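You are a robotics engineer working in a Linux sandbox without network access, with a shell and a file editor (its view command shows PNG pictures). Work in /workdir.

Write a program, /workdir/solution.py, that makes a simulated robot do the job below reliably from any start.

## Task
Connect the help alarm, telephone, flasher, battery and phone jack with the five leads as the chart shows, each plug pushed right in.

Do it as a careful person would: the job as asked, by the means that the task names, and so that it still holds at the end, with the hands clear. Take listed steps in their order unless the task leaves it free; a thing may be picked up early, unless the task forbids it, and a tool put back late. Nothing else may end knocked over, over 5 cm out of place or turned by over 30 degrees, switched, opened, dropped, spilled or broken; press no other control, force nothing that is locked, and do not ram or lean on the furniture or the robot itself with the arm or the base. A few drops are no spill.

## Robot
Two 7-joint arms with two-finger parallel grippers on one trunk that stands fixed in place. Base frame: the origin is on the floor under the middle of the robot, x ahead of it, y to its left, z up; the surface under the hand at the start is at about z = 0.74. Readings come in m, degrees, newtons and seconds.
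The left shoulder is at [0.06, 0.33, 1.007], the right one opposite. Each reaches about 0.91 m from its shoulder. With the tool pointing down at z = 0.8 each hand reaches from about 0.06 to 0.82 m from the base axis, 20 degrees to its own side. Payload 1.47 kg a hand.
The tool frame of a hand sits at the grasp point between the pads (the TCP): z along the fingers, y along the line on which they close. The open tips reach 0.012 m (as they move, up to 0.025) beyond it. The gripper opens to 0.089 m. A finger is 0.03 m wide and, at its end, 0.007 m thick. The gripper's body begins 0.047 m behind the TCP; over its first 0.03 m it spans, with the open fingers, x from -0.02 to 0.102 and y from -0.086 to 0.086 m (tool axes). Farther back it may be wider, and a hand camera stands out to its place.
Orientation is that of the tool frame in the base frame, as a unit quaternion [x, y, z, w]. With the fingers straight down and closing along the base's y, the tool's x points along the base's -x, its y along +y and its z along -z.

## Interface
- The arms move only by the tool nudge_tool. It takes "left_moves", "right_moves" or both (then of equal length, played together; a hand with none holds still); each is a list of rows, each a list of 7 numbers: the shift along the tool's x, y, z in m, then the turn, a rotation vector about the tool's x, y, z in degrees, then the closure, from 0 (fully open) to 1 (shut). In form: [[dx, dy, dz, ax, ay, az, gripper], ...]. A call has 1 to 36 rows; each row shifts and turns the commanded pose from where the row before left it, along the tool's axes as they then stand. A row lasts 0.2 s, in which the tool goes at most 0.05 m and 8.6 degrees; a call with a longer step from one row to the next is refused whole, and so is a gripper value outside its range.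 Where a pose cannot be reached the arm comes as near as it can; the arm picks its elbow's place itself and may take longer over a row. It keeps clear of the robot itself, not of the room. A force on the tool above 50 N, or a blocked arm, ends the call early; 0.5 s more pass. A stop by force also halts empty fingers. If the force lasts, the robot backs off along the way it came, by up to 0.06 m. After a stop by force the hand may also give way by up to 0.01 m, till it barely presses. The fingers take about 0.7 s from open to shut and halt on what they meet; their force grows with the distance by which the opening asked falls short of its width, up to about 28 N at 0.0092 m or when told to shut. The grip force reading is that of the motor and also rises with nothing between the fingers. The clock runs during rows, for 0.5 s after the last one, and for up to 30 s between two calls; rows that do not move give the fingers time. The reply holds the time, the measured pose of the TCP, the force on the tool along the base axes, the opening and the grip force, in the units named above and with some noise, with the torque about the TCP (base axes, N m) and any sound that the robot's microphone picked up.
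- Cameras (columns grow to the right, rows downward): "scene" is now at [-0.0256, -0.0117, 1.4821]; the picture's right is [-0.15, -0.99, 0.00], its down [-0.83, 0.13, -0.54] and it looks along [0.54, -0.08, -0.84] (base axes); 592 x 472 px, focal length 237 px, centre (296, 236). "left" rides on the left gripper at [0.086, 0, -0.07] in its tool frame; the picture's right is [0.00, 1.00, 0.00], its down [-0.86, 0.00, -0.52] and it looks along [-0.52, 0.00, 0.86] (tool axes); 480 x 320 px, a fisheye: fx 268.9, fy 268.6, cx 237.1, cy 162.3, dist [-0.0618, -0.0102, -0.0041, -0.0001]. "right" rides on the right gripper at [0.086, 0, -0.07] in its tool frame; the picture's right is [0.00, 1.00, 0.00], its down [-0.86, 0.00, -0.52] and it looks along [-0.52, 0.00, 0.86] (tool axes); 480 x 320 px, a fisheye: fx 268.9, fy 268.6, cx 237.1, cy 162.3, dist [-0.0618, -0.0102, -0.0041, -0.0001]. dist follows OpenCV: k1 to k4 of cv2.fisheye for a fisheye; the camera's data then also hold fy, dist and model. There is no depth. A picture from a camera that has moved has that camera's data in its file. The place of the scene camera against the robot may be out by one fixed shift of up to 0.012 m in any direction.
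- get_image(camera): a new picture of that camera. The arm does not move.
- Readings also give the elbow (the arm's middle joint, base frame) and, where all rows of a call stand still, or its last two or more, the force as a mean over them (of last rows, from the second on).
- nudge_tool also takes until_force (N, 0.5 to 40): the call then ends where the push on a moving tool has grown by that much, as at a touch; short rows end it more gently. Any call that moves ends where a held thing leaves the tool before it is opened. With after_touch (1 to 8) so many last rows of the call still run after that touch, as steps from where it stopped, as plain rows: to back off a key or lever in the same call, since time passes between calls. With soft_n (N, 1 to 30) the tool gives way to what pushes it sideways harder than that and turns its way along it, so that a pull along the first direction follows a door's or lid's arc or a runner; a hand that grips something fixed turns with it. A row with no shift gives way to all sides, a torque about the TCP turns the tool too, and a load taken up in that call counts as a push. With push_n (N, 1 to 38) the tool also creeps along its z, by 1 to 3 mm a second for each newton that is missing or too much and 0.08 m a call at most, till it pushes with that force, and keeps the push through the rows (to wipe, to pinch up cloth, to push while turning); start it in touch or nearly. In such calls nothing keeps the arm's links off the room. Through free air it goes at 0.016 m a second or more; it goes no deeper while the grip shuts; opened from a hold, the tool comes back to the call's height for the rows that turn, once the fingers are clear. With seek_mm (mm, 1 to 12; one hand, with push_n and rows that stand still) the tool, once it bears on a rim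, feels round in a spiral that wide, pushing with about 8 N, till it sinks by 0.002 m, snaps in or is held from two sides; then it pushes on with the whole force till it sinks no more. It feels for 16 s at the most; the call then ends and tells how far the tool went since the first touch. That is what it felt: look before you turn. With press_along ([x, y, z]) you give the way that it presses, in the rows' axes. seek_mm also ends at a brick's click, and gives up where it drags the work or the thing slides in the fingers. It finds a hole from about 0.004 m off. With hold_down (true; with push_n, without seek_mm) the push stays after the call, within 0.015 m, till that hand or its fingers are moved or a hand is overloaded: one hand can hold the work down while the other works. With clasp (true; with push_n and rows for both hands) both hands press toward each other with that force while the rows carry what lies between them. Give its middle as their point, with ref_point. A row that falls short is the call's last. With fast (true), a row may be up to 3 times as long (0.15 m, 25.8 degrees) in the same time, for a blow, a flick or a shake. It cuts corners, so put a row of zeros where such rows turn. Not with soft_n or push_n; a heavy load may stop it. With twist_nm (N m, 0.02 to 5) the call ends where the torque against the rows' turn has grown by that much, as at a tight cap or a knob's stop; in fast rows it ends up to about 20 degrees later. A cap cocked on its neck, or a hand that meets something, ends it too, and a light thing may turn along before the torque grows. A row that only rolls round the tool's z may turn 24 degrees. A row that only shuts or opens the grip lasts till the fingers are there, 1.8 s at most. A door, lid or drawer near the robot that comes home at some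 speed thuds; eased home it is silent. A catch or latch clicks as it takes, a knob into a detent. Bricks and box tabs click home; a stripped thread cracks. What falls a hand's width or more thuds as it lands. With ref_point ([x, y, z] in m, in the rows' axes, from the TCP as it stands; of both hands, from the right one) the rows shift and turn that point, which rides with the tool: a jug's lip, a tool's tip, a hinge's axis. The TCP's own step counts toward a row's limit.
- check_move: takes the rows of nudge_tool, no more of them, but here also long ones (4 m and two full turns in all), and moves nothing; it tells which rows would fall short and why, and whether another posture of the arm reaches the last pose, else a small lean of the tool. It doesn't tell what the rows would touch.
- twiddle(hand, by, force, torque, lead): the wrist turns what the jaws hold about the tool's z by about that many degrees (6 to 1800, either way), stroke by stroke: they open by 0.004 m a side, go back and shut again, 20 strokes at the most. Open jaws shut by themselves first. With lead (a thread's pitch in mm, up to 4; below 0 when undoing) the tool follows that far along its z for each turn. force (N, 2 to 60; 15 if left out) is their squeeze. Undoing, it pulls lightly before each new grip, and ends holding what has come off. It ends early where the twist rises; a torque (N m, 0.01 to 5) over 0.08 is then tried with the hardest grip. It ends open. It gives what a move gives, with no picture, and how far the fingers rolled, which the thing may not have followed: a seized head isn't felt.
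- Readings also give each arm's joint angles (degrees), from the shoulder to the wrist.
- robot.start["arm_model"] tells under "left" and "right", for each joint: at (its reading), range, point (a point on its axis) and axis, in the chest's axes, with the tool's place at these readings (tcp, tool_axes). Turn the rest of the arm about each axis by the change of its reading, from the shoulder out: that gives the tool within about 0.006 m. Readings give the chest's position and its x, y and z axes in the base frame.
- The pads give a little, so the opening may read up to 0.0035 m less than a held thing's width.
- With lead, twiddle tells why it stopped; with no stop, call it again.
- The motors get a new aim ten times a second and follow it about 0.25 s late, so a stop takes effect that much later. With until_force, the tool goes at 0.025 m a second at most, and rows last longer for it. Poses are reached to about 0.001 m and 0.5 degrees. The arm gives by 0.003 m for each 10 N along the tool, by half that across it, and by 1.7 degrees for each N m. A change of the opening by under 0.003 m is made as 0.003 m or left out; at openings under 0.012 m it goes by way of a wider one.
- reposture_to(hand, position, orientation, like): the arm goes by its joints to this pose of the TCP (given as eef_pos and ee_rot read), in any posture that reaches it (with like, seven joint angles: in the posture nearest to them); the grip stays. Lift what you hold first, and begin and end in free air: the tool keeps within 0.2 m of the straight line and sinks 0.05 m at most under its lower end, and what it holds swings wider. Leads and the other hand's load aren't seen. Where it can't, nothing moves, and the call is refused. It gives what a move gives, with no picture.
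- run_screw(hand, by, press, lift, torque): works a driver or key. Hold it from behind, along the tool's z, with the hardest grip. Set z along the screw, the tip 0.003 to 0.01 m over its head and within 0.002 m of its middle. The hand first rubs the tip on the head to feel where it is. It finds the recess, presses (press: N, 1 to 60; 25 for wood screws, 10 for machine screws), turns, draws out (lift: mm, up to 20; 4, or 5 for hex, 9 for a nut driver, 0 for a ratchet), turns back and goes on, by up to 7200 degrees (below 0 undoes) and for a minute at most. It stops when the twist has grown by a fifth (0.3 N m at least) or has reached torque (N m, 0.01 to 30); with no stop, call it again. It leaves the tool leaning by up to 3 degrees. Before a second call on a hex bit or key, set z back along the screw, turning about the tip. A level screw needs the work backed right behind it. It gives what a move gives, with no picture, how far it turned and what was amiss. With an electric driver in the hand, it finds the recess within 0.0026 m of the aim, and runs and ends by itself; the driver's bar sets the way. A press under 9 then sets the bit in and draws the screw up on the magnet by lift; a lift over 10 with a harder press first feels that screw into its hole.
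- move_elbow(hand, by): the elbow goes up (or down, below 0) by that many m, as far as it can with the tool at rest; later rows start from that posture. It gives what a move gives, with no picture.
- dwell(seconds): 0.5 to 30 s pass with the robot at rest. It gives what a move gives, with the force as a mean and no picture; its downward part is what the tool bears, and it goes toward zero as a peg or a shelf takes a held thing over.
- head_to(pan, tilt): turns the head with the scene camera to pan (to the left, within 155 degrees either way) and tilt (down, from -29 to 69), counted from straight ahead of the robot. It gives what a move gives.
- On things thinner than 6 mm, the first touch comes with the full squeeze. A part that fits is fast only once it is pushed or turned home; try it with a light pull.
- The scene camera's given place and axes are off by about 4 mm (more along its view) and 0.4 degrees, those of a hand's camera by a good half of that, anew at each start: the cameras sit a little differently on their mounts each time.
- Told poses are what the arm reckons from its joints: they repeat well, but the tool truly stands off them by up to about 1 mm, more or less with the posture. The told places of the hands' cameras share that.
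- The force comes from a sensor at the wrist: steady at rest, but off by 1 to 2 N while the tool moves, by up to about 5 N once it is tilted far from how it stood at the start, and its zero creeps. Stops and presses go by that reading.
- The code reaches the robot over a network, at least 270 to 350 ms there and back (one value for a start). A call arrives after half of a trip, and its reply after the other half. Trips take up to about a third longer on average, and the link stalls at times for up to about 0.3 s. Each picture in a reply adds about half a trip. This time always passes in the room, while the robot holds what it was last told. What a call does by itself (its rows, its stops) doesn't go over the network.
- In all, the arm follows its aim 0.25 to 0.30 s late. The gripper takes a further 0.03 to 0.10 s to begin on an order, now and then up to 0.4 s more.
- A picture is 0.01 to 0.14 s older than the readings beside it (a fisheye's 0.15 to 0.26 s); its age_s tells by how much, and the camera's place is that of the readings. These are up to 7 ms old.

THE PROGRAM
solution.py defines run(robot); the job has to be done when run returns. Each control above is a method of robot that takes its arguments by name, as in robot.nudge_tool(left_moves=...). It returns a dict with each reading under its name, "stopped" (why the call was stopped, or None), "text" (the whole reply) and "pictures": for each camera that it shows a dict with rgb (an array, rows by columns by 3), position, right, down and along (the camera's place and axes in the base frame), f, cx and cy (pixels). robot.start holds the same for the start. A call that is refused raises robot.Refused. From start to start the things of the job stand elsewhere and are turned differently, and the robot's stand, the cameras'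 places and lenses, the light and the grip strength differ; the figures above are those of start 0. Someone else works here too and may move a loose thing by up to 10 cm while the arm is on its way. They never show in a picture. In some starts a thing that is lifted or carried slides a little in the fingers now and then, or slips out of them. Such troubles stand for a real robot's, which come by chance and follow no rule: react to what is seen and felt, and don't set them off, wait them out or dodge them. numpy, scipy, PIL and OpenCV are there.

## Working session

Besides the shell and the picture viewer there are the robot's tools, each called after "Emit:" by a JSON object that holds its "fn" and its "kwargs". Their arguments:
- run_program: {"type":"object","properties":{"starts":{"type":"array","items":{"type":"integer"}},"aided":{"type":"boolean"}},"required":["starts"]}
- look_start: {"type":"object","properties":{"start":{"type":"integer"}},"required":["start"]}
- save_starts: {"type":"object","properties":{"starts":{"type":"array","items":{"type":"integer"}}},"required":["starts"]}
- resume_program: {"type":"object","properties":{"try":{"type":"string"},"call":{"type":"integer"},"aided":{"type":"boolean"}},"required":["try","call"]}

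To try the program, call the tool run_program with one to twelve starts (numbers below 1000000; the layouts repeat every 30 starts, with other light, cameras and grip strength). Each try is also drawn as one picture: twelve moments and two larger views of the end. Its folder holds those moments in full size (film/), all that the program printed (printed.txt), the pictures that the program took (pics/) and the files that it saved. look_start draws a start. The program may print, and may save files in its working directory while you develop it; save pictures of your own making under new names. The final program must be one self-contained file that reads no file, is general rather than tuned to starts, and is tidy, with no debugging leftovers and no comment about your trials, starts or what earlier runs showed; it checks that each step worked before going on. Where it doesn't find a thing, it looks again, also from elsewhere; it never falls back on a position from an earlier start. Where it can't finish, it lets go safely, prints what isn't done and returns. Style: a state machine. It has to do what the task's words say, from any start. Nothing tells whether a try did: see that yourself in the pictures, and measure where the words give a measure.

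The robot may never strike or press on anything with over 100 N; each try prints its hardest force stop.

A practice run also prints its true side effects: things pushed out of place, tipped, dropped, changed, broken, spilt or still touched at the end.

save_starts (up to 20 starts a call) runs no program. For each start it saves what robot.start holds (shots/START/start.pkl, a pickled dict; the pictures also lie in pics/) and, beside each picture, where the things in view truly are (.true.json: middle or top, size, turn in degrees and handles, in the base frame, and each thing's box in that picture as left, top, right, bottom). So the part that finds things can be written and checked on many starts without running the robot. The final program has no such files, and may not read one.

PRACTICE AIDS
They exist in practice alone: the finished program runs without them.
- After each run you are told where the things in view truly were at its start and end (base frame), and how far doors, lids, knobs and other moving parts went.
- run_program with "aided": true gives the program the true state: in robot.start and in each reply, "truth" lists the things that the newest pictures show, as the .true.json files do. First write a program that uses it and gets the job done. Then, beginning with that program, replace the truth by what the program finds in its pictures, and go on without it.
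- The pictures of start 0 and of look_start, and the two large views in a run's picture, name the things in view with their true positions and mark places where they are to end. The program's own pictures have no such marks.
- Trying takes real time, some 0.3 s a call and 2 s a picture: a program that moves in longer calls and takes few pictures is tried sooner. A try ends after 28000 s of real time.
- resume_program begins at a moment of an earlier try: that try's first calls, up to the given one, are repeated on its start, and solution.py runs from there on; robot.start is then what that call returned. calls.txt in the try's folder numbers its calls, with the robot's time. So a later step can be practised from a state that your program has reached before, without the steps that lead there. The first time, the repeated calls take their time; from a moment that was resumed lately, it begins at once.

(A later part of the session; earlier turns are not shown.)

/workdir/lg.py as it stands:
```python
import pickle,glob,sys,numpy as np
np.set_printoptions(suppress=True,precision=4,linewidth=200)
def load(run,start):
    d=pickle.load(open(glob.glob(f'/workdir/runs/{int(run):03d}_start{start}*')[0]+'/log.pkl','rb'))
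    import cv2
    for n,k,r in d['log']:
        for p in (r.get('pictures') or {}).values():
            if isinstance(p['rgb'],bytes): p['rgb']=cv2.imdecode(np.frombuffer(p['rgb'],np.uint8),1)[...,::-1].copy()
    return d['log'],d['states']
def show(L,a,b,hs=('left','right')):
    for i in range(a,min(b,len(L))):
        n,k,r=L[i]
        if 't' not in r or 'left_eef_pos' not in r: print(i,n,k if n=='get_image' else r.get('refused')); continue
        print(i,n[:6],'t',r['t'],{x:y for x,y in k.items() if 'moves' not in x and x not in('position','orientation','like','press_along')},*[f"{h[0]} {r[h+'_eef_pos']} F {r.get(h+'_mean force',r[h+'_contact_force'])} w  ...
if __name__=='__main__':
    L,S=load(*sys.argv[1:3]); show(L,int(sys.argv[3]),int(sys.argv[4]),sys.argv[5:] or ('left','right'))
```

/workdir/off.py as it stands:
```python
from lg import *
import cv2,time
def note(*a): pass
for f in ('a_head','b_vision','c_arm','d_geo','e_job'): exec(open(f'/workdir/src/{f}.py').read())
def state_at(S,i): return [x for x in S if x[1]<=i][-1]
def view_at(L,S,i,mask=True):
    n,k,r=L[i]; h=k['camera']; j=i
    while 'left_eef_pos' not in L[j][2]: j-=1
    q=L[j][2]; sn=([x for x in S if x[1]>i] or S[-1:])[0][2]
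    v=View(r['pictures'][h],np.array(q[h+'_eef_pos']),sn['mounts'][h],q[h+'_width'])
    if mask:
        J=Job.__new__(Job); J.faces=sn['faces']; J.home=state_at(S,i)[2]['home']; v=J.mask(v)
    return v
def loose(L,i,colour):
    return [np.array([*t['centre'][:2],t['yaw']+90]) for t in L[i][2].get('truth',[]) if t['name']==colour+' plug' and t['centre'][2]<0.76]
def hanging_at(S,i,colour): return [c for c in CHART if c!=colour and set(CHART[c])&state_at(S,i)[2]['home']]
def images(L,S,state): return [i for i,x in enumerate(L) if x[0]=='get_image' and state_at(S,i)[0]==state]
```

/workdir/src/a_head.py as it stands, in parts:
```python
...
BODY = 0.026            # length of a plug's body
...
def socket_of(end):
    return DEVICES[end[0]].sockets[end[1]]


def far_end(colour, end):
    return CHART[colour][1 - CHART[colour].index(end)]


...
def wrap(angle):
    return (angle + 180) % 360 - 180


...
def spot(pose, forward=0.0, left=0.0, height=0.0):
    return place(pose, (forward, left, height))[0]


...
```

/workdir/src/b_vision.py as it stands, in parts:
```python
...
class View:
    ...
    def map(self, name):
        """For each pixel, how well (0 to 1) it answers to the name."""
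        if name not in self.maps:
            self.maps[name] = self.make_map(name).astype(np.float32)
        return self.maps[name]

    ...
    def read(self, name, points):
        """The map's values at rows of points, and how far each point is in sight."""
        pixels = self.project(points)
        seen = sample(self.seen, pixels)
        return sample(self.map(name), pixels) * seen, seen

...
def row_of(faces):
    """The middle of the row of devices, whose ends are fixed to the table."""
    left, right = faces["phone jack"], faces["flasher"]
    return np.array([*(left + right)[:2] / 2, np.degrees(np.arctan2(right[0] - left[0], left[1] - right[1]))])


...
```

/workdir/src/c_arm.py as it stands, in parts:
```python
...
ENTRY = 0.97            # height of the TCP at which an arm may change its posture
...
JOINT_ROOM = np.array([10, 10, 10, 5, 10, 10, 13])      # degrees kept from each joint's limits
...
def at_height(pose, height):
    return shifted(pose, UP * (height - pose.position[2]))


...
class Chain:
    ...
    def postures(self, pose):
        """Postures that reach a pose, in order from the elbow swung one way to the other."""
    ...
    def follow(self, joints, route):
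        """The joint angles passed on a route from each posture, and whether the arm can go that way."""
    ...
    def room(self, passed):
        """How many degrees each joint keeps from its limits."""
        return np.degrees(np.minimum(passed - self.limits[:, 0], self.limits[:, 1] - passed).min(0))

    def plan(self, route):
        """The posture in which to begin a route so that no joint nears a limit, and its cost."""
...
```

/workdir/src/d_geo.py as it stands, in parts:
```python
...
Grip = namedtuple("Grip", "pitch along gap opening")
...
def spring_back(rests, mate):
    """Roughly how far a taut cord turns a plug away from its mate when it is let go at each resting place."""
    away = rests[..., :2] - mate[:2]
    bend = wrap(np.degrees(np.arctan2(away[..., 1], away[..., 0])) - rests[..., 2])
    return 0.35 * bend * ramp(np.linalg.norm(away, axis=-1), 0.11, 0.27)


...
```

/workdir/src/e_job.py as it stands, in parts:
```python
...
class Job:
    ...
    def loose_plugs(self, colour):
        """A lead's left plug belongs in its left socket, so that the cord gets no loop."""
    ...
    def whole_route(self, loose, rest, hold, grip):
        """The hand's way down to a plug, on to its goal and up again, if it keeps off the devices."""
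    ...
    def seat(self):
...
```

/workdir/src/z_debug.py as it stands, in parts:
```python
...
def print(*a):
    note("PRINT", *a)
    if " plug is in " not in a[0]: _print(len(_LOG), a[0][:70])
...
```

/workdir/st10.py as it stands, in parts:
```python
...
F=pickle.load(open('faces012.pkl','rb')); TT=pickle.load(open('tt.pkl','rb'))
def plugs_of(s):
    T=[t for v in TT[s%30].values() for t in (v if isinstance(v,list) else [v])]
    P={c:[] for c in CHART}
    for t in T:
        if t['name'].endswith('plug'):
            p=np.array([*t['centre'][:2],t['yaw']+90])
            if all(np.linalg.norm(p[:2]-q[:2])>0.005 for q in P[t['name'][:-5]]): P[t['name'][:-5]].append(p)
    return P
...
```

View /workdir/v/a.png

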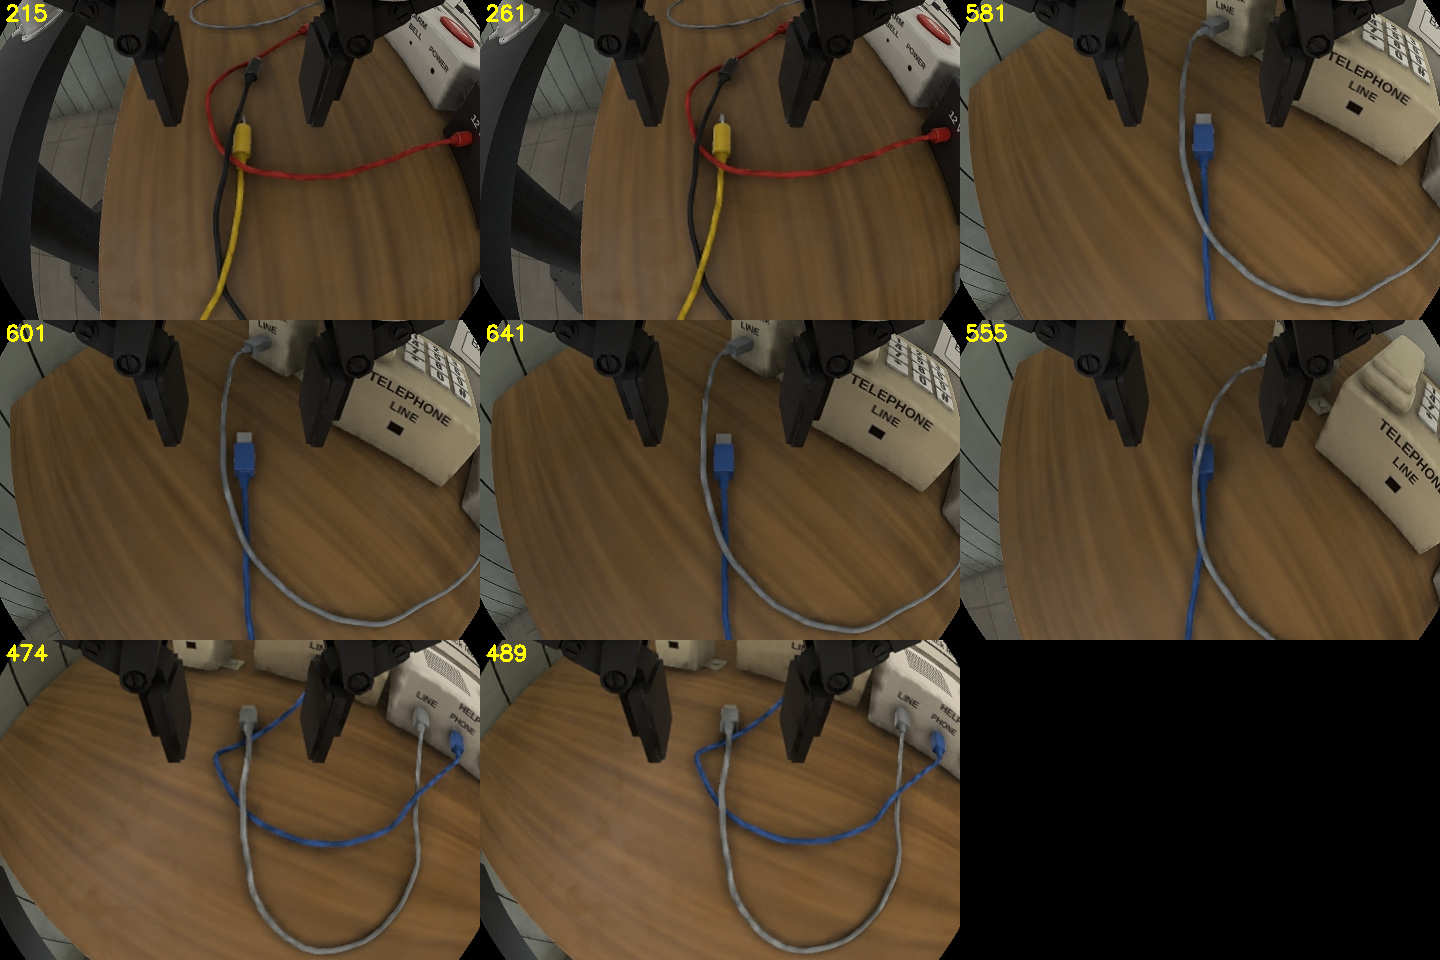

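```bash
cd /workdir; python3 nt.py 27 147 283 385 x | grep -v "face\|plugs" | cut -c1-200; python3 nt.py 27 129 262 295 x | grep -v "face\|plugs" | cut -c1-200; python3 nt.py 27 129 139 142 | cut -c1-260; cat st12.py
```

```text
  283 order [[black bat 1.26] [yellow hel 1.78] [blue hel 2.61] [red hel 3.26] [blue tel 3.68] [grey pho 4.10]]
HOVER call 283 t 675 real 1830 black [battery 5 V] left [ 0.5162  0.1025 86.3   ] None [7 0.0000 0.0010 0.0310] 0.0000 [ 47.  11. -18. 103.  -3.  69. -64.]
  288 hover [ 0.0017  0.0035 -6.    ]
  288 landings [0 0 0 0 0 0 0 0 0 0 0 0 0]
LAND call 288 t 694 real 1860
  290 land [7 0.0070 0.0010 0.0310] 0.0001
  292 centre [-4.0556  1.4333] -5.00 0.73 0.79
  294 centre [-0.7112 -3.2731] 3.00 0.72 0.81
  295 grip 0.0128 0.0003
  298 hole [ 0.069  -0.0989  0.    ]
  298 align [0.0041 0.0017 0.    ] 1.67
  300 hole [-0.0712  0.0603  0.    ]
  300 align [ 0.0001 -0.      0.    ] 1.68
HOLD call 300 t 721 real 1943
  303 hold [-1.57 -1.43  4.21] [-0.3331 -0.8921 -0.5158] [-0.2 -0.1 -3.2]
  304 hold [ 5.48  3.24 14.63] [-1.3331 -1.3921 -0.7158] [ -6.3865  -3.0999 -16.5827]
  305 hold [ 8.05  3.63 17.88] [-1.5331 -1.3921 -0.6158] [ -7.6331  -3.449  -21.1835]
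  306 hold [ 4.74  1.85 20.8 ] [-1.5331 -1.3921 -0.6158] [ -7.244   -3.0435 -22.8982]
  306 held [105. -20.] [0.0675 0.0678 0.0043]
  307 hole [0.0411 0.0795 0.    ]
  307 align [-0.0001 -0.0001  0.    ] 1.50
    push -3.2:-0,-0,0 | 0.9:4,2,2 | 1.3:6,2,2 | 1.4:8,2,1 | 1.4:11,3,2
BACK_OFF call 313 t 748 real 2029
    push 1.5:13,3,2
  316 hole [ 0.2029 -0.0586  0.    ]
  316 align [0.0007 0.0003 0.    ] 1.50
    push -3.6:-0,-0,0 | 0.3:4,1,-0 | 0.8:7,2,1 | 0.8:11,4,3 | 0.9:13,3,2
BACK_OFF call 322 t 762 real 2080
    push 1.0:16,3,3
  325 hole [0.1618 0.     0.    ]
  325 align [-0.0007 -0.0002  0.    ] 1.41
    push -3.7:-0,-0,-0 | -0.2:5,2,2 | -0.1:9,3,3 | 1.4:9,3,3 | 1.5:10,2,1 | 1.6:13,3,2 | 1.7:16,3,2 | 2.3:19,3,3 | 2.4:21,4,3 | 2.6:23,3,2 | 2.8:25,3,2 | 3.5:27,2,0 | 3.6:31,4,2
BACK_OFF call 339 t 788 real 2165
    push 4.7:33,3,2
  342 hole [ 0.1606 -0.0465  0.    ]
  342 align [-0.001   0.0011  0.    ] 1.77
    push -2.9:-0,-0,0 | 0.4:1,-2,-1 | 1.5:4,-1,0 | 2.1:7,1,1 | 2.3:10,2,1 | 2.4:12,2,2
BACK_OFF call 349 t 804 real 2228
    push 2.6:15,3,2
  352 hole [ 0.2389 -0.0056  0.    ]
  352 align [-0.0003 -0.0002  0.    ] 1.80
    push -3.3:0,0,-0 | -0.1:6,2,2 | 0.1:9,3,3 | 2.4:8,4,2 | 2.5:10,3,1 | 2.6:13,4,2 | 2.9:15,3,2 | 3.4:18,4,3 | 3.6:22,4,2 | 4.3:24,4,3 | 4.5:28,5,3 | 4.7:32,5,2 | 8.1:26,-2,-2
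REGRIP call 366 t 830 real 2310
    push 8.3:32,2,1 | 6.7:0,0,0 | 6.8:7,4,3 | 6.9:10,4,3 | 7.1:13,4,3 | 7.3:18,5,2 | 8.2:21,4,3 | 8.5:25,4,2 | 12.3:22,2,-1* | 12.6:28,4,2*
  383 PRINT the black plug is in 5 V of the battery
SURVEY call 383 t 866 real 2400
  262 order [[red hel 0.49] [blue hel 0.67] [grey hel 1.01] [blue tel 3.89]]
HOVER call 262 t 633 real 1638 red [help alarm POWER] left [ 0.6664  0.2156 46.7   ] None [13 0.0000 0.0010 0.0310] 0.13 [  18.   23.   -3.   89.  -11.   63. -113.]
  267 hover [-0.0008  0.0018  0.7   ]
  267 landings [0 0 0 0 0 0 0 0 0 0 0 0 0]
LAND call 267 t 651 real 1665
  269 land [13 0.0000 0.0010 0.0310] 0.0011
  270 centre [-1.6996  0.4157] -3.00 0.80 0.94
  271 grip 0.0133 0.0011
  274 hole [ 0.0636 -0.2714  0.    ]
  274 align [0.001  0.0007 0.    ] 0.82
HOLD call 274 t 676 real 1787
  277 hold [-1.74 -0.51  3.6 ] [0.1331 0.0996 0.4842] [ 0.   0.2 -2.6]
  278 hold [ 5.37  2.72 14.09] [-1.4669 -0.4004  0.5842] [ -6.0673  -1.6163 -16.5398]
  279 hold [ 7.42  3.31 17.38] [-2.0669 -0.6004  0.4842] [ -7.23    -1.4977 -21.3399]
  280 hold [ 6.28  2.99 19.33] [-2.0669 -0.6004  0.4842] [ -7.2378  -0.9843 -23.5291]
  281 hold [ 3.1   1.01 21.35] [-1.9669 -0.6004  0.4842] [ -7.2553  -0.422  -24.8427]
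  281 held [102. -84.] [0.059  0.0955 0.0471]
  282 hole [-0.0562 -0.083   0.    ]
  282 align [-0.0005  0.0003  0.    ] 0.82
    push -3.0:0,0,-0 | 1.7:0,-0,-0 | 3.0:3,1,1 | 4.0:6,1,2 | 5.0:9,2,2 | 6.3:12,2,2 | 7.8:16,3,1 | 8.2:21,4,2
BACK_OFF call 291 t 708 real 1910
    push 9.0:24,4,2
  293 PRINT BACK_OFF: the red plug did not find its socket
RECOVER call 293 t 712 real 1934
  139 order [[yellow hel 2.81] [grey pho 2.89] [red bat 3.50] [red hel 3.53] [blue tel 4.88] [blue hel 5.63] [grey hel 5.79]]
HOVER call 139 t 323 real 796 yellow [help alarm BELL] right [ 0.4934 -0.1331 36.    ] None [7 0.0000 0.0010 0.0310] 0.47 [ -55.   67.  110.  119.  -64.   89. -147.]
  141 ! refused reposture_to it found no way there; nothing moved
  141 PRINT HOVER: reposture_to was refused: it found no way there; nothing moved
RECOVER call 141 t 335 real 810
SURVEY call 141 t 335 real 810
from st10 import *
import off, types,sys
if len(sys.argv)>1: off.CORE=np.vstack([off.CORE,[.07,0,-.085]])
def nways(J,t):
    route=J.whole_route(t.loose,None,t.hold,t.grip); route.insert(0,at_height(route[0],ENTRY))
    q=t.arm.chain.follow(t.joints[None],route[:-1])[0][-1,0]; h=J.rig.other(t.arm)
    pl=t.arm.chain.swept(q,[route[-2],J.sighting_pose(0)])
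    return any(arms_pass(pl,h.chain.swept(j,r)) for r,j in J.ways_to_hold(h,t.end))
for s in (31,32,33,34,35,36,41,49,51,56,57,58):
    L=pickle.load(open(f'runs/009_start{s}/log.pkl','rb')); V=[]
    for n,k,r in L:
        if 'left_eef_pos' in r: last=r
        if n=='get_image' and k['camera']!='scene': h=k['camera']; V.append(View(r['pictures'][h],np.array(last[h+'_eef_pos']),CAMERA_PLACE,0.089))
    J=Job(types.SimpleNamespace(start=L[0][2])); t0=time.time()
    vp=lambda: ''.join('%d'%min(9,c) if c<99 else '-' for f,sd,h in VIEWPOINTS for a in J.rig.arms for c in [a.chain.plan([tool_pose(spot(J.row,f,a.side*sd,h),J.row[2],p) for p in (20,0)])[1]])
    v0=vp(); J.faces=F[s]; J.row=J.rig.left.chain.row=J.rig.right.chain.row=row_of(J.faces); J.views=V; J.plugs=plugs_of(s); out=[]
    while len(J.home)<10:
        st=J.choose(); t=J.task
        if st!=State.HOVER: out.append('FAIL'); break
        out.append({'black':'k'}.get(t.colour,t.colour[0])+t.end[1][:2]+':'+t.arm.name[0].upper()+('' if t.grip==FIRM_GRIPS[0] else '(%d,%d)'%(t.grip.pitch,t.grip.along*1000))+('' if t.rest is None else '>')+('!' if t.device.holds and t.rest is None and not nways(J,t) else ''))
        J.home.add(t.end); J.plugs[t.colour]=[p for p in J.plugs[t.colour] if p is not t.plug]
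    print(s%30,v0 if s==31 else '',vp(),' '.join(out),'%.0fs'%(time.time()-t0))
```

```bash
cd /workdir; cat > zc.py <<'EOF'
from lg import *
import cv2
ims=[]
for a in sys.argv[2:]:
    s,cam,idx=a.split(':'); L,S=load(sys.argv[1],s)
    for i in map(int,idx.split(',')):
        c={'l':'left','r':'right'}[cam]
        while c not in (L[i][2].get('pictures') or {}): i-=1
        im=cv2.cvtColor(L[i][2]['pictures'][c]['rgb'],cv2.COLOR_RGB2BGR)[::-1,::-1][20:180,162:322]
        im=(255*(cv2.resize(im,(400,400),interpolation=cv2.INTER_CUBIC)/255)**0.6).astype('uint8'); cv2.putText(im,str(i),(5,20),0,0.7,(0,255,255),2); ims.append(im)
while len(ims)%4: ims.append(ims[0]*0)
cv2.imwrite('v/a.png',np.vstack([np.hstack(ims[i:i+4]) for i in range(0,len(ims),4)]))
EOF
python3 zc.py 27 147:l:291,293,306,315,351 129:l:269,273,281; python3 lg.py 27 129 282 293 left right| cut -c1-200; python3 lg.py 27 147 307 314 left | cut -c1-200
```

```text
282 nudge_ t 695.4 {} l [0.6701, -0.0422, 0.7996] F [0.01, -0.03, 0.09] w 0.0133 r [0.8067, -0.0653, 0.8506] F [4.14, 0.88, 22.05] w 0.0  
283 nudge_ t 697.3 {} l [0.6746, -0.0436, 0.7998] F [0.02, -0.18, 0.15] w 0.0133 r [0.8067, -0.0653, 0.8506] F [4.1, 0.84, 22.0] w 0.0  
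284 nudge_ t 698.8 {} l [0.6759, -0.0435, 0.7998] F [-2.34, 0.75, 1.04] w 0.0133 r [0.8067, -0.0653, 0.8506] F [4.25, 0.91, 21.91] w 0.0  
285 nudge_ t 700.3 {} l [0.6769, -0.0437, 0.7998] F [-5.26, 1.97, 2.02] w 0.0133 r [0.8066, -0.0653, 0.8506] F [4.48, 0.94, 21.76] w 0.0  
286 nudge_ t 701.8 {} l [0.6779, -0.0439, 0.7992] F [-8.82, 2.99, 2.26] w 0.0133 r [0.8066, -0.0653, 0.8506] F [4.63, 1.01, 21.67] w 0.0  
287 nudge_ t 703.3 {} l [0.6792, -0.0442, 0.7991] F [-11.7, 3.72, 2.1] w 0.0133 r [0.8066, -0.0653, 0.8506] F [4.78, 1.04, 21.56] w 0.0  
288 nudge_ t 704.8 {} l [0.6807, -0.044, 0.7968] F [-14.87, 4.77, 1.43] w 0.0133 r [0.8066, -0.0653, 0.8506] F [4.86, 1.05, 21.56] w 0.0  
289 nudge_ t 706.4 {} l [0.6811, -0.044, 0.7968] F [-20.5, 6.26, 1.86] w 0.0133 r [0.8066, -0.0653, 0.8506] F [5.23, 1.17, 21.3] w 0.0  
290 nudge_ t 707.9 {} l [0.6819, -0.0439, 0.7966] F [-23.61, 6.95, 2.04] w 0.0129 r [0.8066, -0.0653, 0.8506] F [5.4, 1.17, 21.27] w 0.0  
291 nudge_ t 709.6 {} l [0.6813, -0.0439, 0.7959] F [-2.88, 1.63, 0.73] w 0.0129 r [0.8067, -0.0653, 0.8506] F [4.25, 0.92, 21.87] w 0.0  
292 nudge_ t 712.1 {} l [0.6515, -0.0402, 0.7958] F [0.29, -0.46, 0.23] w 0.0129 r [0.8067, -0.0653, 0.8506] F [4.16, 0.97, 21.92] w 0.0  
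307 nudge_ t 740.0 {} l [0.5822, -0.0175, 0.7975] F [-0.75, -0.48, 0.11] w 0.0128  
308 nudge_ t 741.9 {} l [0.5863, -0.0177, 0.7984] F [-5.45, 1.11, 2.46] w 0.0128  
309 nudge_ t 743.5 {} l [0.5867, -0.0176, 0.7985] F [-7.63, 1.01, 2.18] w 0.0128  
310 nudge_ t 745.0 {} l [0.5868, -0.0176, 0.7985] F [-8.96, 0.69, 1.49] w 0.0128  
311 nudge_ t 746.5 {} l [0.5868, -0.0176, 0.7986] F [-11.99, 0.82, 2.53] w 0.0128  
312 nudge_ t 747.9 {} l [0.5869, -0.0177, 0.7986] F [-14.26, 0.4, 2.22] w 0.0128  
313 nudge_ t 749.6 {} l [0.5866, -0.0178, 0.7982] F [-3.51, 0.77, 0.23] w 0.0128  
```

View /workdir/v/a.png

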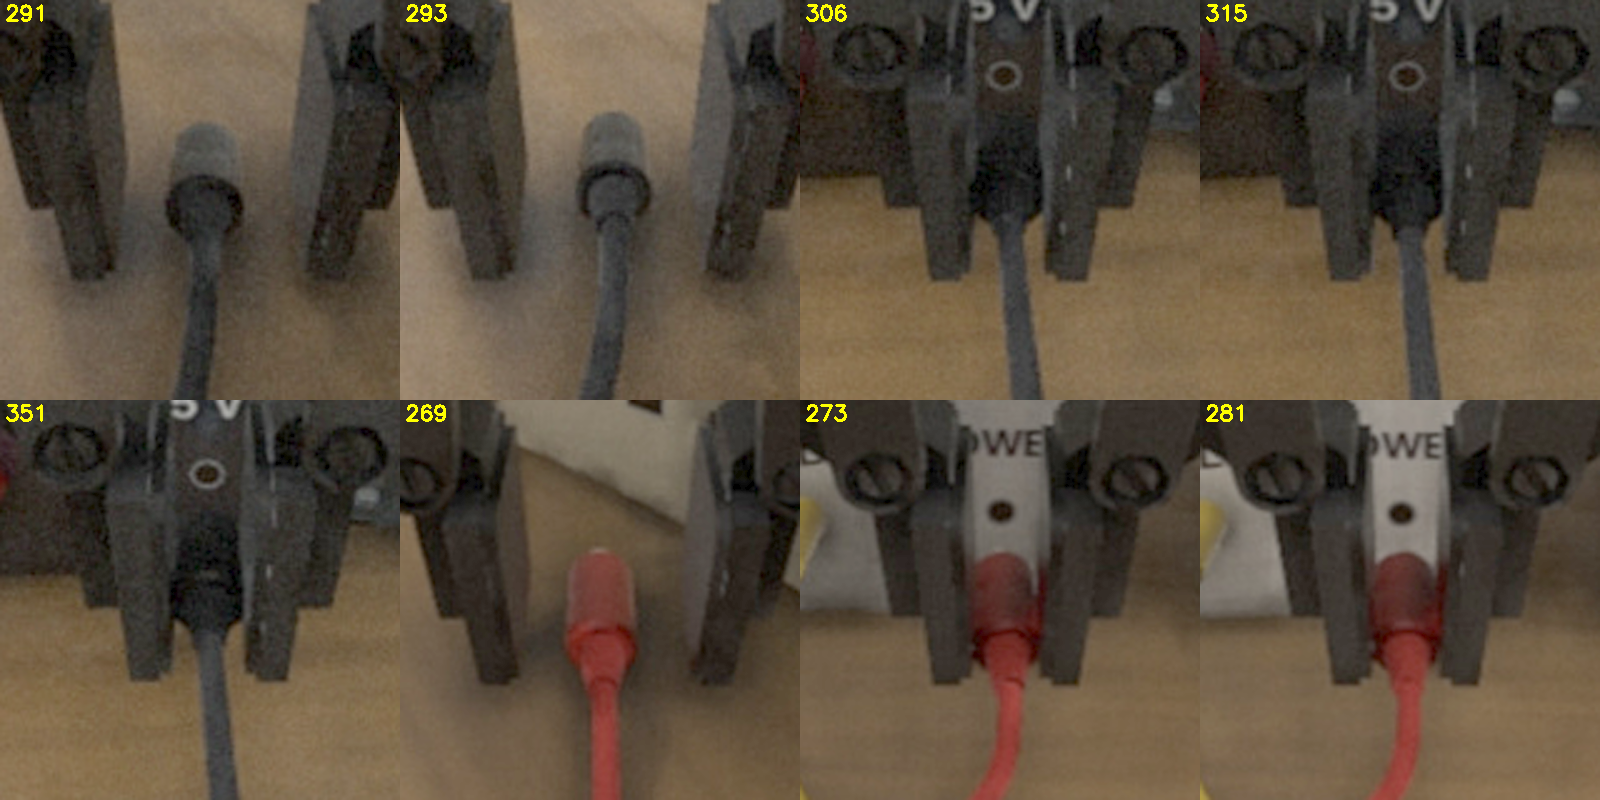

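```bash
cd /workdir; cat st10.py | head -30; ls shots | tr '\n' ' '; python3 -c "
import json,glob
print(open(sorted(glob.glob('shots/1/pics/*scene.true.json'))[0]).read()[:900])"; nproc
```

```text
from off import *
F=pickle.load(open('faces012.pkl','rb')); TT=pickle.load(open('tt.pkl','rb'))
def plugs_of(s):
    T=[t for v in TT[s%30].values() for t in (v if isinstance(v,list) else [v])]
    P={c:[] for c in CHART}
    for t in T:
        if t['name'].endswith('plug'):
            p=np.array([*t['centre'][:2],t['yaw']+90])
            if all(np.linalg.norm(p[:2]-q[:2])>0.005 for q in P[t['name'][:-5]]): P[t['name'][:-5]].append(p)
    return P
if __name__=='__main__':
  tot=Counter()
  for s,f in F.items():
    if s>60: continue
    row=row_of(f); Y=lambda p: local(row,p)[1]; P=plugs_of(s)
    if any(len(v)!=2 for v in P.values()): print(s,'incomplete'); continue
    sock=lambda e: spot(f[e[0]],0,socket_of(e).side)
    py={c:sorted(Y(p) for p in P[c]) for c in CHART}; sy={c:sorted(Y(sock(e)) for e in CHART[c]) for c in CHART}
    def sim(mode):
        done=set(); cov=set(); seq=[]
        while len(done)<10:
            def spanned(c,i):
                m=sy[c][1-i] if (c,1-i) in done else py[c][1-i]; lo,hi=sorted((m,sy[c][i]))
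                return {(o,j) for o in CHART if o!=c for j in (0,1) if (o,j) not in done and lo-0.035<py[o][j]<hi+0.035}
            def own(c,i): return (c,1-i) not in done and (1 if i else -1)*(sy[c][i]-py[c][1-i])<0.06
            def rank(m):
                c,i=m; d=abs(sy[c][i]-py[c][i])
                return (list(CHART).index(c),own(c,i),d) if mode==0 else len(spanned(c,i))+1.5*own(c,i)+d
            m=min([(c,i) for c in CHART for i in (0,1) if (c,i) not in done],key=rank)
            new=spanned(*m)-cov; cov|=new
0 1 10 11 12 13 14 15 16 17 18 19 2 20 21 22 23 24 25 26 27 28 29 3 4 5 6 7 8 9 {"time_s": 0.0, "things": [{"name": "grey lead", "centre": [0.355, 0.109, 0.743], "corners": [[0.308, 0.055, 0.742], [0.465, 0.085, 0.746], [0.44, 0.182, 0.746], [0.283, 0.126, 0.742]], "top_z": 0.746, "box": [218, 223, 261, 275]}, {"name": "grey plug", "centre": [0.462, 0.187, 0.746], "size": [0.015, 0.013, 0.049], "yaw": -76.0, "tilt": 90, "foot_top_z": [0.74, 0.753], "box": [213, 221, 220, 233]}, {"name": "grey plug", "centre": [0.486, 0.09, 0.746], "size": [0.015, 0.013, 0.049], "yaw": -76.0, "tilt": 90, "foot_top_z": [0.74, 0.753], "box": [241, 212, 248, 224]}, {"name": "blue lead", "centre": [0.255, 0.284, 0.742], "corners": [[0.204, 0.234, 0.742], [0.36, 0.246, 0.746], [0.348, 0.346, 0.746], [0.184, 0.31, 0.741]], "top_z": 0.746, "box": [163, 256, 204, 316]}, {"name": "blue plug", "centre": [0.37, 0.348, 0.746], "size": [0.015, 0.013, 0.049], "yaw": -83.0, "tilt": 90, "foot_top_z"
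2
```

```bash
cd /workdir; cat > jk.py <<'EOF'
from st10 import *
import types
st=pickle.load(open('shots/1/start.pkl','rb'))
FF={s%30:f for s,f in F.items()}
print(sorted(FF))
def base(lay):
    J=Job(types.SimpleNamespace(start=st)); J.faces=FF[lay]; J.row=J.rig.left.chain.row=J.rig.right.chain.row=row_of(J.faces); J.plugs=plugs_of(lay); return J
if __name__=='__main__':
  for lay in sorted(FF):
    J=base(lay); end=('phone jack','LINE'); lo=[l for l in J.loose_plugs('grey') if l.end==end][0]; ch=J.rig.left.chain; out=[]
    for p in (7,13,19):
        g=Grip(p,0.0,0.001,0.031); r=J.whole_route(lo,None,lo.plug,g)
        if not r: out.append('blocked'); continue
        r.insert(0,at_height(r[0],ENTRY))
        passed,able=ch.follow(ch.postures(r[-1]),r[-3:][::-1]); passed[..., 6] -= 2 * np.pi * np.round((passed[..., 6].min(0) + passed[..., 6].max(0)) / (4 * np.pi))
        ok=able&(ch.room(passed)>=JOINT_ROOM).all(1); neg=passed[0,:,6]<0
        out.append('%s%s -%d +%d'%('L' if np.isfinite(ch.plan(r)[1]) else '.','R' if np.isfinite(J.rig.right.chain.plan(r)[1]) else '.',(ok&neg).sum(),(ok&~neg).sum()))
    print(lay,lo.seat.round(2),lo.plug.round(2),' | '.join(out))
EOF
python3 jk.py
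```

```text
[1, 2, 3, 4, 5, 6, 11, 19, 21, 26, 27, 28]
1 [0.49 0.38 8.16] [ 0.46  0.19 14.  ] .. -2 +5 | .. -2 +5 | .. -0 +3
2 [0.48 0.5  3.5 ] [ 0.4   0.29 25.  ] L. -1 +20 | L. -3 +21 | L. -4 +22
3 [  0.74   0.38 -12.66] [  0.62   0.21 -10.  ] L. -0 +17 | L. -0 +19 | L. -0 +21
4 [ 0.67  0.37 -6.64] [0.54 0.2  4.  ] L. -7 +14 | L. -6 +15 | L. -7 +16
5 [0.6  0.39 3.48] [ 0.53  0.19 12.  ] L. -4 +9 | .. -4 +10 | .. -5 +11
6 [ 0.57  0.41 -1.34] [  0.45   0.13 -17.  ] L. -4 +13 | L. -5 +14 | L. -4 +19
11 [ 0.54  0.3  -0.28] [ 0.45  0.14 34.  ] .. -3 +5 | .. -4 +4 | .. -3 +6
19 [  0.75   0.38 -13.48] [  0.66   0.22 -29.  ] L. -0 +17 | L. -0 +18 | L. -0 +20
21 [  0.75   0.36 -12.96] [ 0.66  0.22 -5.  ] .. -0 +16 | .. -0 +18 | L. -3 +19
26 [ 0.54  0.28 -4.44] [0.38 0.03 0.  ] .. -2 +4 | .. -4 +5 | .. -3 +6
27 [ 0.47  0.56 11.84] [ 0.47  0.37 22.  ] L. -1 +23 | .. -0 +20 | L. -2 +23
28 [ 0.6   0.4  12.34] [0.57 0.2  9.  ] L. -3 +5 | L. -4 +6 | L. -6 +7
```

```bash
cd /workdir; cat sb.py; cat > sb2.py <<'EOF'
from off import *
import os
rows=[]
for d in sorted(glob.glob('/workdir/runs/01[4-9]*')+glob.glob('/workdir/runs/02*')):
    if not os.path.exists(d+'/log.pkl'): continue
    D=pickle.load(open(d+'/log.pkl','rb')); L,S=D['log'],D['states']
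    N=open(d+'/notes.txt').read()
    for k,x in enumerate(S):
        if x[0]!='lay': continue
        t=x[2]['task']; far=far_end(t['colour'],t['end'])
        nx=[y for y in S[k+1:] if y[0]=='land' and y[2]['task']['end']==t['end']]
        if not nx or nx[0][1]-x[1]>40 or t['grip'][1]!=0: continue
        p=nx[0][2]['task']['plug']; r=t['rest']
        if far in x[2]['home']:
            f=x[2]['faces'][far[0]]; m=np.array([*spot(f,-BODY/2,socket_of(far).side)[:2],f[2]]); kind='seated'
        else:
            T=[q for i in range(x[1],nx[0][1]) for q in loose(L,i,t['colour']) if np.linalg.norm(q[:2]-p[:2])>0.02]
            if not T: continue
            m=T[-1]; kind='loose'
        a=r[:2]-m[:2]; dr=np.degrees(np.arctan2(a[1],a[0])); b=wrap(dr-r[2]); s=np.sign(b)
        rows.append((kind,round(np.linalg.norm(a),3),round(abs(b)),round(s*wrap(dr-m[2])),round(s*wrap(p[2]-r[2])),round(float(s*spring_back(r,m))),round(1000*np.linalg.norm(p[:2]-r[:2])),t['colour'],d[-12:]))
for r in sorted(rows): print(*r)
pickle.dump(rows,open('sb2.pkl','wb'))
EOF
python3 sb2.py
```

```text
from off import *
import os
out=[]
for d in sorted(glob.glob('/workdir/runs/01[4-9]*')+glob.glob('/workdir/runs/02*')):
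    if not os.path.exists(d+'/log.pkl'): continue
    D=pickle.load(open(d+'/log.pkl','rb')); L,S=D['log'],D['states']
    for k,(n,i,sn) in enumerate(S[:-1]):
        if n!='lay': continue
        t=sn['task']; j=S[k+1][1]; P=[]
        for m in range(j,min(j+9,len(L))):
            q=[np.array([*x['centre'],x['yaw']+90]) for x in L[m][2].get('truth',[]) if x['name']==t['colour']+' plug'] if L[m][0]=='get_image' else []
            if len(q)==2: P=q
        if not P: continue
        P.sort(key=lambda p:np.linalg.norm(p[:2]-t['rest'][:2])); p,m=P; r=t['rest']
        v=r[:2]-m[:2]; ang=wrap(np.degrees(np.arctan2(v[1],v[0]))-r[2])
        out.append((np.linalg.norm(v),ang,wrap(p[3]-r[2]),wrap(t['plug'][2]-r[2]),t['grip'][1],np.linalg.norm(p[:2]-r[:2]),p[2],m[2]>0.77,t['colour'],d[-11:],i))
for o in sorted(out): print('d %.3f away %4.0f spring %4.0f was %4.0f grip %.3f off %.3f z %.3f seated %d %s %s %d'%o)
loose 0.004 101 72 -15 0 60 yellow /022_start55
loose 0.161 50 81 -6 6 1 blue /022_start54
loose 0.208 95 101 35 20 5 black /014_start88
loose 0.211 97 92 -19 21 13 black /014_start88
loose 0.222 158 117 39 39 39 black /014_start88
seated 0.094 166 140 2 0 3 grey 027_start128
seated 0.095 143 108 0 0 1 grey /022_start50
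seated 0.099 127 126 -16 0 8 grey /026_start53
seated 0.105 162 132 1 0 2 grey /015_start38
seated 0.129 140 109 25 6 1 grey /021_start46
seated 0.149 129 130 5 11 4 black /021_start67
seated 0.153 158 136 15 15 9 grey /021_start44
seated 0.161 118 116 2 13 1 grey /021_start72
seated 0.187 115 114 18 19 4 grey 027_start124
seated 0.194 111 105 21 20 5 black /021_start44
seated 0.194 112 105 34 21 4 black 027_start129
seated 0.194 133 99 32 24 5 grey /022_start50
seated 0.195 112 112 11 21 2 grey /015_start42
seated 0.2 104 106 27 20 2 black 027_start131
seated 0.2 107 108 28 21 3 black /022_start50
seated 0.201 170 -164 -49 34 25 grey 027_start128
seated 0.207 102 102 35 22 72 blue 027_start128
seated 0.209 101 103 28 22 5 black /021_start43
seated 0.215 104 112 25 24 2 blue 027_start121
seated 0.223 104 103 38 26 1 grey /021_start45
seated 0.23 106 105 46 28 8 grey /022_start53
seated 0.231 142 141 2 38 9 grey /024_start53
seated 0.232 97 124 15 26 3 yellow /021_start47
seated 0.247 133 131 0 40 8 grey /025_start53
seated 0.249 104 103 44 31 8 grey /021_start72
seated 0.249 163 133 49 49 10 grey /015_start38
seated 0.259 107 99 25 35 2 grey /022_start50
seated 0.262 113 113 45 38 4 grey /015_start42
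seated 0.262 122 120 43 41 4 grey /021_start72
seated 0.265 149 116 62 50 8 grey /022_start50
seated 0.268 97 92 43 34 3 grey /022_start50
```

```bash
cd /workdir; cat > cl.py <<'EOF'
from lg import *
import re
for s in sys.argv[2:]:
    L,S=load(sys.argv[1],s); N=open(glob.glob(f'runs/{int(sys.argv[1]):03d}_start{s}')[0]+'/notes.txt').read(); last=-9
    for m in re.finditer(r'(\d+) ! clinging',N):
        i=int(m[1])
        if i-last>4:
            st=[x for x in S if x[1]<i][-1]; h=st[2]['task']['arm']; print(s,st[0])
            for j in range(i-6,i+2):
                r=L[j][2]
                if h+'_moves' in L[j][1]: print('  ',j,r[h+'_eef_pos'],r.get(h+'_mean force',r[h+'_contact_force']),r[h+'_width'],bool(r['stopped']))
        last=i
EOF
python3 cl.py 27 124 131 146; python3 lg.py 27 121 720 723 right;  python3 lg.py 27 121 749 752 right; python3 lg.py 27 121 696 708 right
```

```text
124 release
   438 [0.6389, -0.0726, 0.797] [-24.28, 3.63, -0.33] 0.0128 False
   439 [0.6381, -0.0726, 0.7962] [-0.57, 0.05, -2.23] 0.0128 False
   440 [0.6379, -0.0736, 0.7985] [-2.48, -0.15, -0.91] 0.0256 False
   443 [0.6398, -0.0725, 0.8013] [-0.9, 1.0, 1.1] 0.0256 True
   444 [0.5685, -0.0232, 0.9684] [0.37, 0.88, 0.28] 0.0256 False
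131 release
   232 [0.5442, -0.0858, 0.7977] [-22.79, 2.12, -0.7] 0.0129 False
   233 [0.5436, -0.086, 0.7971] [-2.28, 0.68, -1.3] 0.0129 False
   234 [0.5437, -0.0861, 0.7976] [-3.01, 1.35, -0.91] 0.0255 False
   237 [0.544, -0.0869, 0.8008] [-2.1, -0.2, 0.5] 0.0255 True
   238 [0.5306, -0.074, 0.9692] [-0.26, 0.23, -0.5] 0.0255 False
146 release
   505 [0.5566, -0.1599, 0.7945] [-25.78, 0.58, -1.49] 0.0128 False
   506 [0.5561, -0.1602, 0.7941] [-1.69, -1.49, -0.42] 0.0128 False
   507 [0.5573, -0.1603, 0.7965] [-3.11, 0.0, -0.18] 0.0256 False
   510 [0.5578, -0.16, 0.8019] [-1.3, 0.0, -0.2] 0.0256 True
   511 [0.5007, -0.1048, 0.9696] [-0.71, -0.17, -0.49] 0.0256 False
146 release
   602 [0.5652, -0.0031, 0.7955] [-25.53, 0.83, 2.2] 0.0152 False
   603 [0.5649, -0.0027, 0.7949] [-2.04, 0.26, 0.18] 0.0152 False
   604 [0.5647, -0.0018, 0.7955] [-1.49, 2.44, 0.26] 0.0256 False
   607 [0.5651, -0.0024, 0.7984] [-1.4, 1.3, 0.7] 0.026 True
   608 [0.5658, -0.0022, 0.969] [0.58, 1.34, 0.39] 0.026 False
720 nudge_ t 2102.9 {'until_force': 5.0} r [0.5802, -0.3415, 0.7807] F [-0.43, 0.66, -0.6] w 0.0308  
721 nudge_ t 2104.8 {'until_force': 4.0} r [0.5798, -0.3415, 0.7739] F [-0.5, 0.5, -0.1] w 0.0308 stopped in row 5 (right hand): the force on the tool changed by as muc 
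722 nudge_ t 2106.3 {} r [0.5799, -0.3415, 0.774] F [-0.78, 0.47, -0.39] w 0.0308  
749 nudge_ t 2252.7 {'until_force': 5.0} r [0.5803, -0.3425, 0.7814] F [-0.58, 0.4, -0.56] w 0.0308  
750 nudge_ t 2254.5 {'until_force': 4.0} r [0.5799, -0.3422, 0.7754] F [-0.6, 0.6, -0.2] w 0.0308 stopped in row 4 (right hand): the force on the tool changed by as muc 
751 nudge_ t 2255.9 {} r [0.5799, -0.3422, 0.7754] F [-0.52, 0.44, -0.32] w 0.0308  
696 nudge_ t 2016.4 {} r [0.5049, -0.2138, 0.769] F [-0.68, 1.05, -1.16] w 0.0129  
697 nudge_ t 2018.8 {'until_force': 4.0} r [0.4834, -0.2125, 0.7741] F [0.24, 0.88, -1.16] w 0.0129  
698 nudge_ t 2024.3 {'until_force': 4.0} r [0.5103, -0.2671, 0.8194] F [-0.6, 1.9, -1.8] w 0.0129 stopped in row 5 (right hand): the force on the tool changed by as muc 
699 nudge_ t 2027.6 {'until_force': 5.0} r [0.5194, -0.3047, 0.818] F [-0.5, 2.6, -2.0] w 0.0129 stopped in row 3 (right hand): the force on the tool changed by as muc 
700 nudge_ t 2030.3 {'until_force': 4.0} r [0.5206, -0.3034, 0.7838] F [1.84, 1.99, 0.33] w 0.0129  
701 nudge_ t 2032.1 {'until_force': 3.0} r [0.5211, -0.3044, 0.7798] F [1.8, 2.4, 0.9] w 0.0129 stopped in row 5 (right hand): the force on the tool changed by as muc 
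702 nudge_ t 2033.8 {} r [0.5195, -0.3049, 0.7786] F [-0.26, 1.28, -0.82] w 0.0437  
703 nudge_ t 2037.2 {'until_force': 4.0} r [0.5189, -0.3046, 0.8317] F [-0.4, 2.1, -2.0] w 0.0439 stopped in row 2 (right hand): the force on the tool changed by as muc 
704 nudge_ t 2039.1 {} r [0.5183, -0.3019, 0.8305] F [0.07, 5.16, -3.86] w 0.0147  
705 nudge_ t 2041.4 {'until_force': 4.0} r [0.5178, -0.302, 0.8559] F [-0.3, 1.1, -1.3] w 0.014 stopped in row 2 (right hand): the force on the tool changed by as muc 
706 nudge_ t 2042.9 {} r [0.5177, -0.302, 0.8556] F [-0.3, 1.0, -1.36] w 0.014  
707 nudge_ t 2045.4 {'until_force': 4.0} r [0.5469, -0.2973, 0.8557] F [-0.52, 0.72, -1.32] w 0.014  
```

```bash
cd /workdir; python3 pc.py 27 121:r:689,695,711,714,719,763; python3 nt.py 27 121 700 712
```

```text
none 711 ['left']
none 714 ['left']
  700 ! nudge_tool [row 3 r changed]
  702 ! nudge_tool [row 5 r changed]
  704 ! nudge_tool [row 2 r changed]
  704 ! clinging
  706 ! nudge_tool [row 2 r changed]
  706 ! clinging
SURVEY call 709 t 2051 real 5101
```

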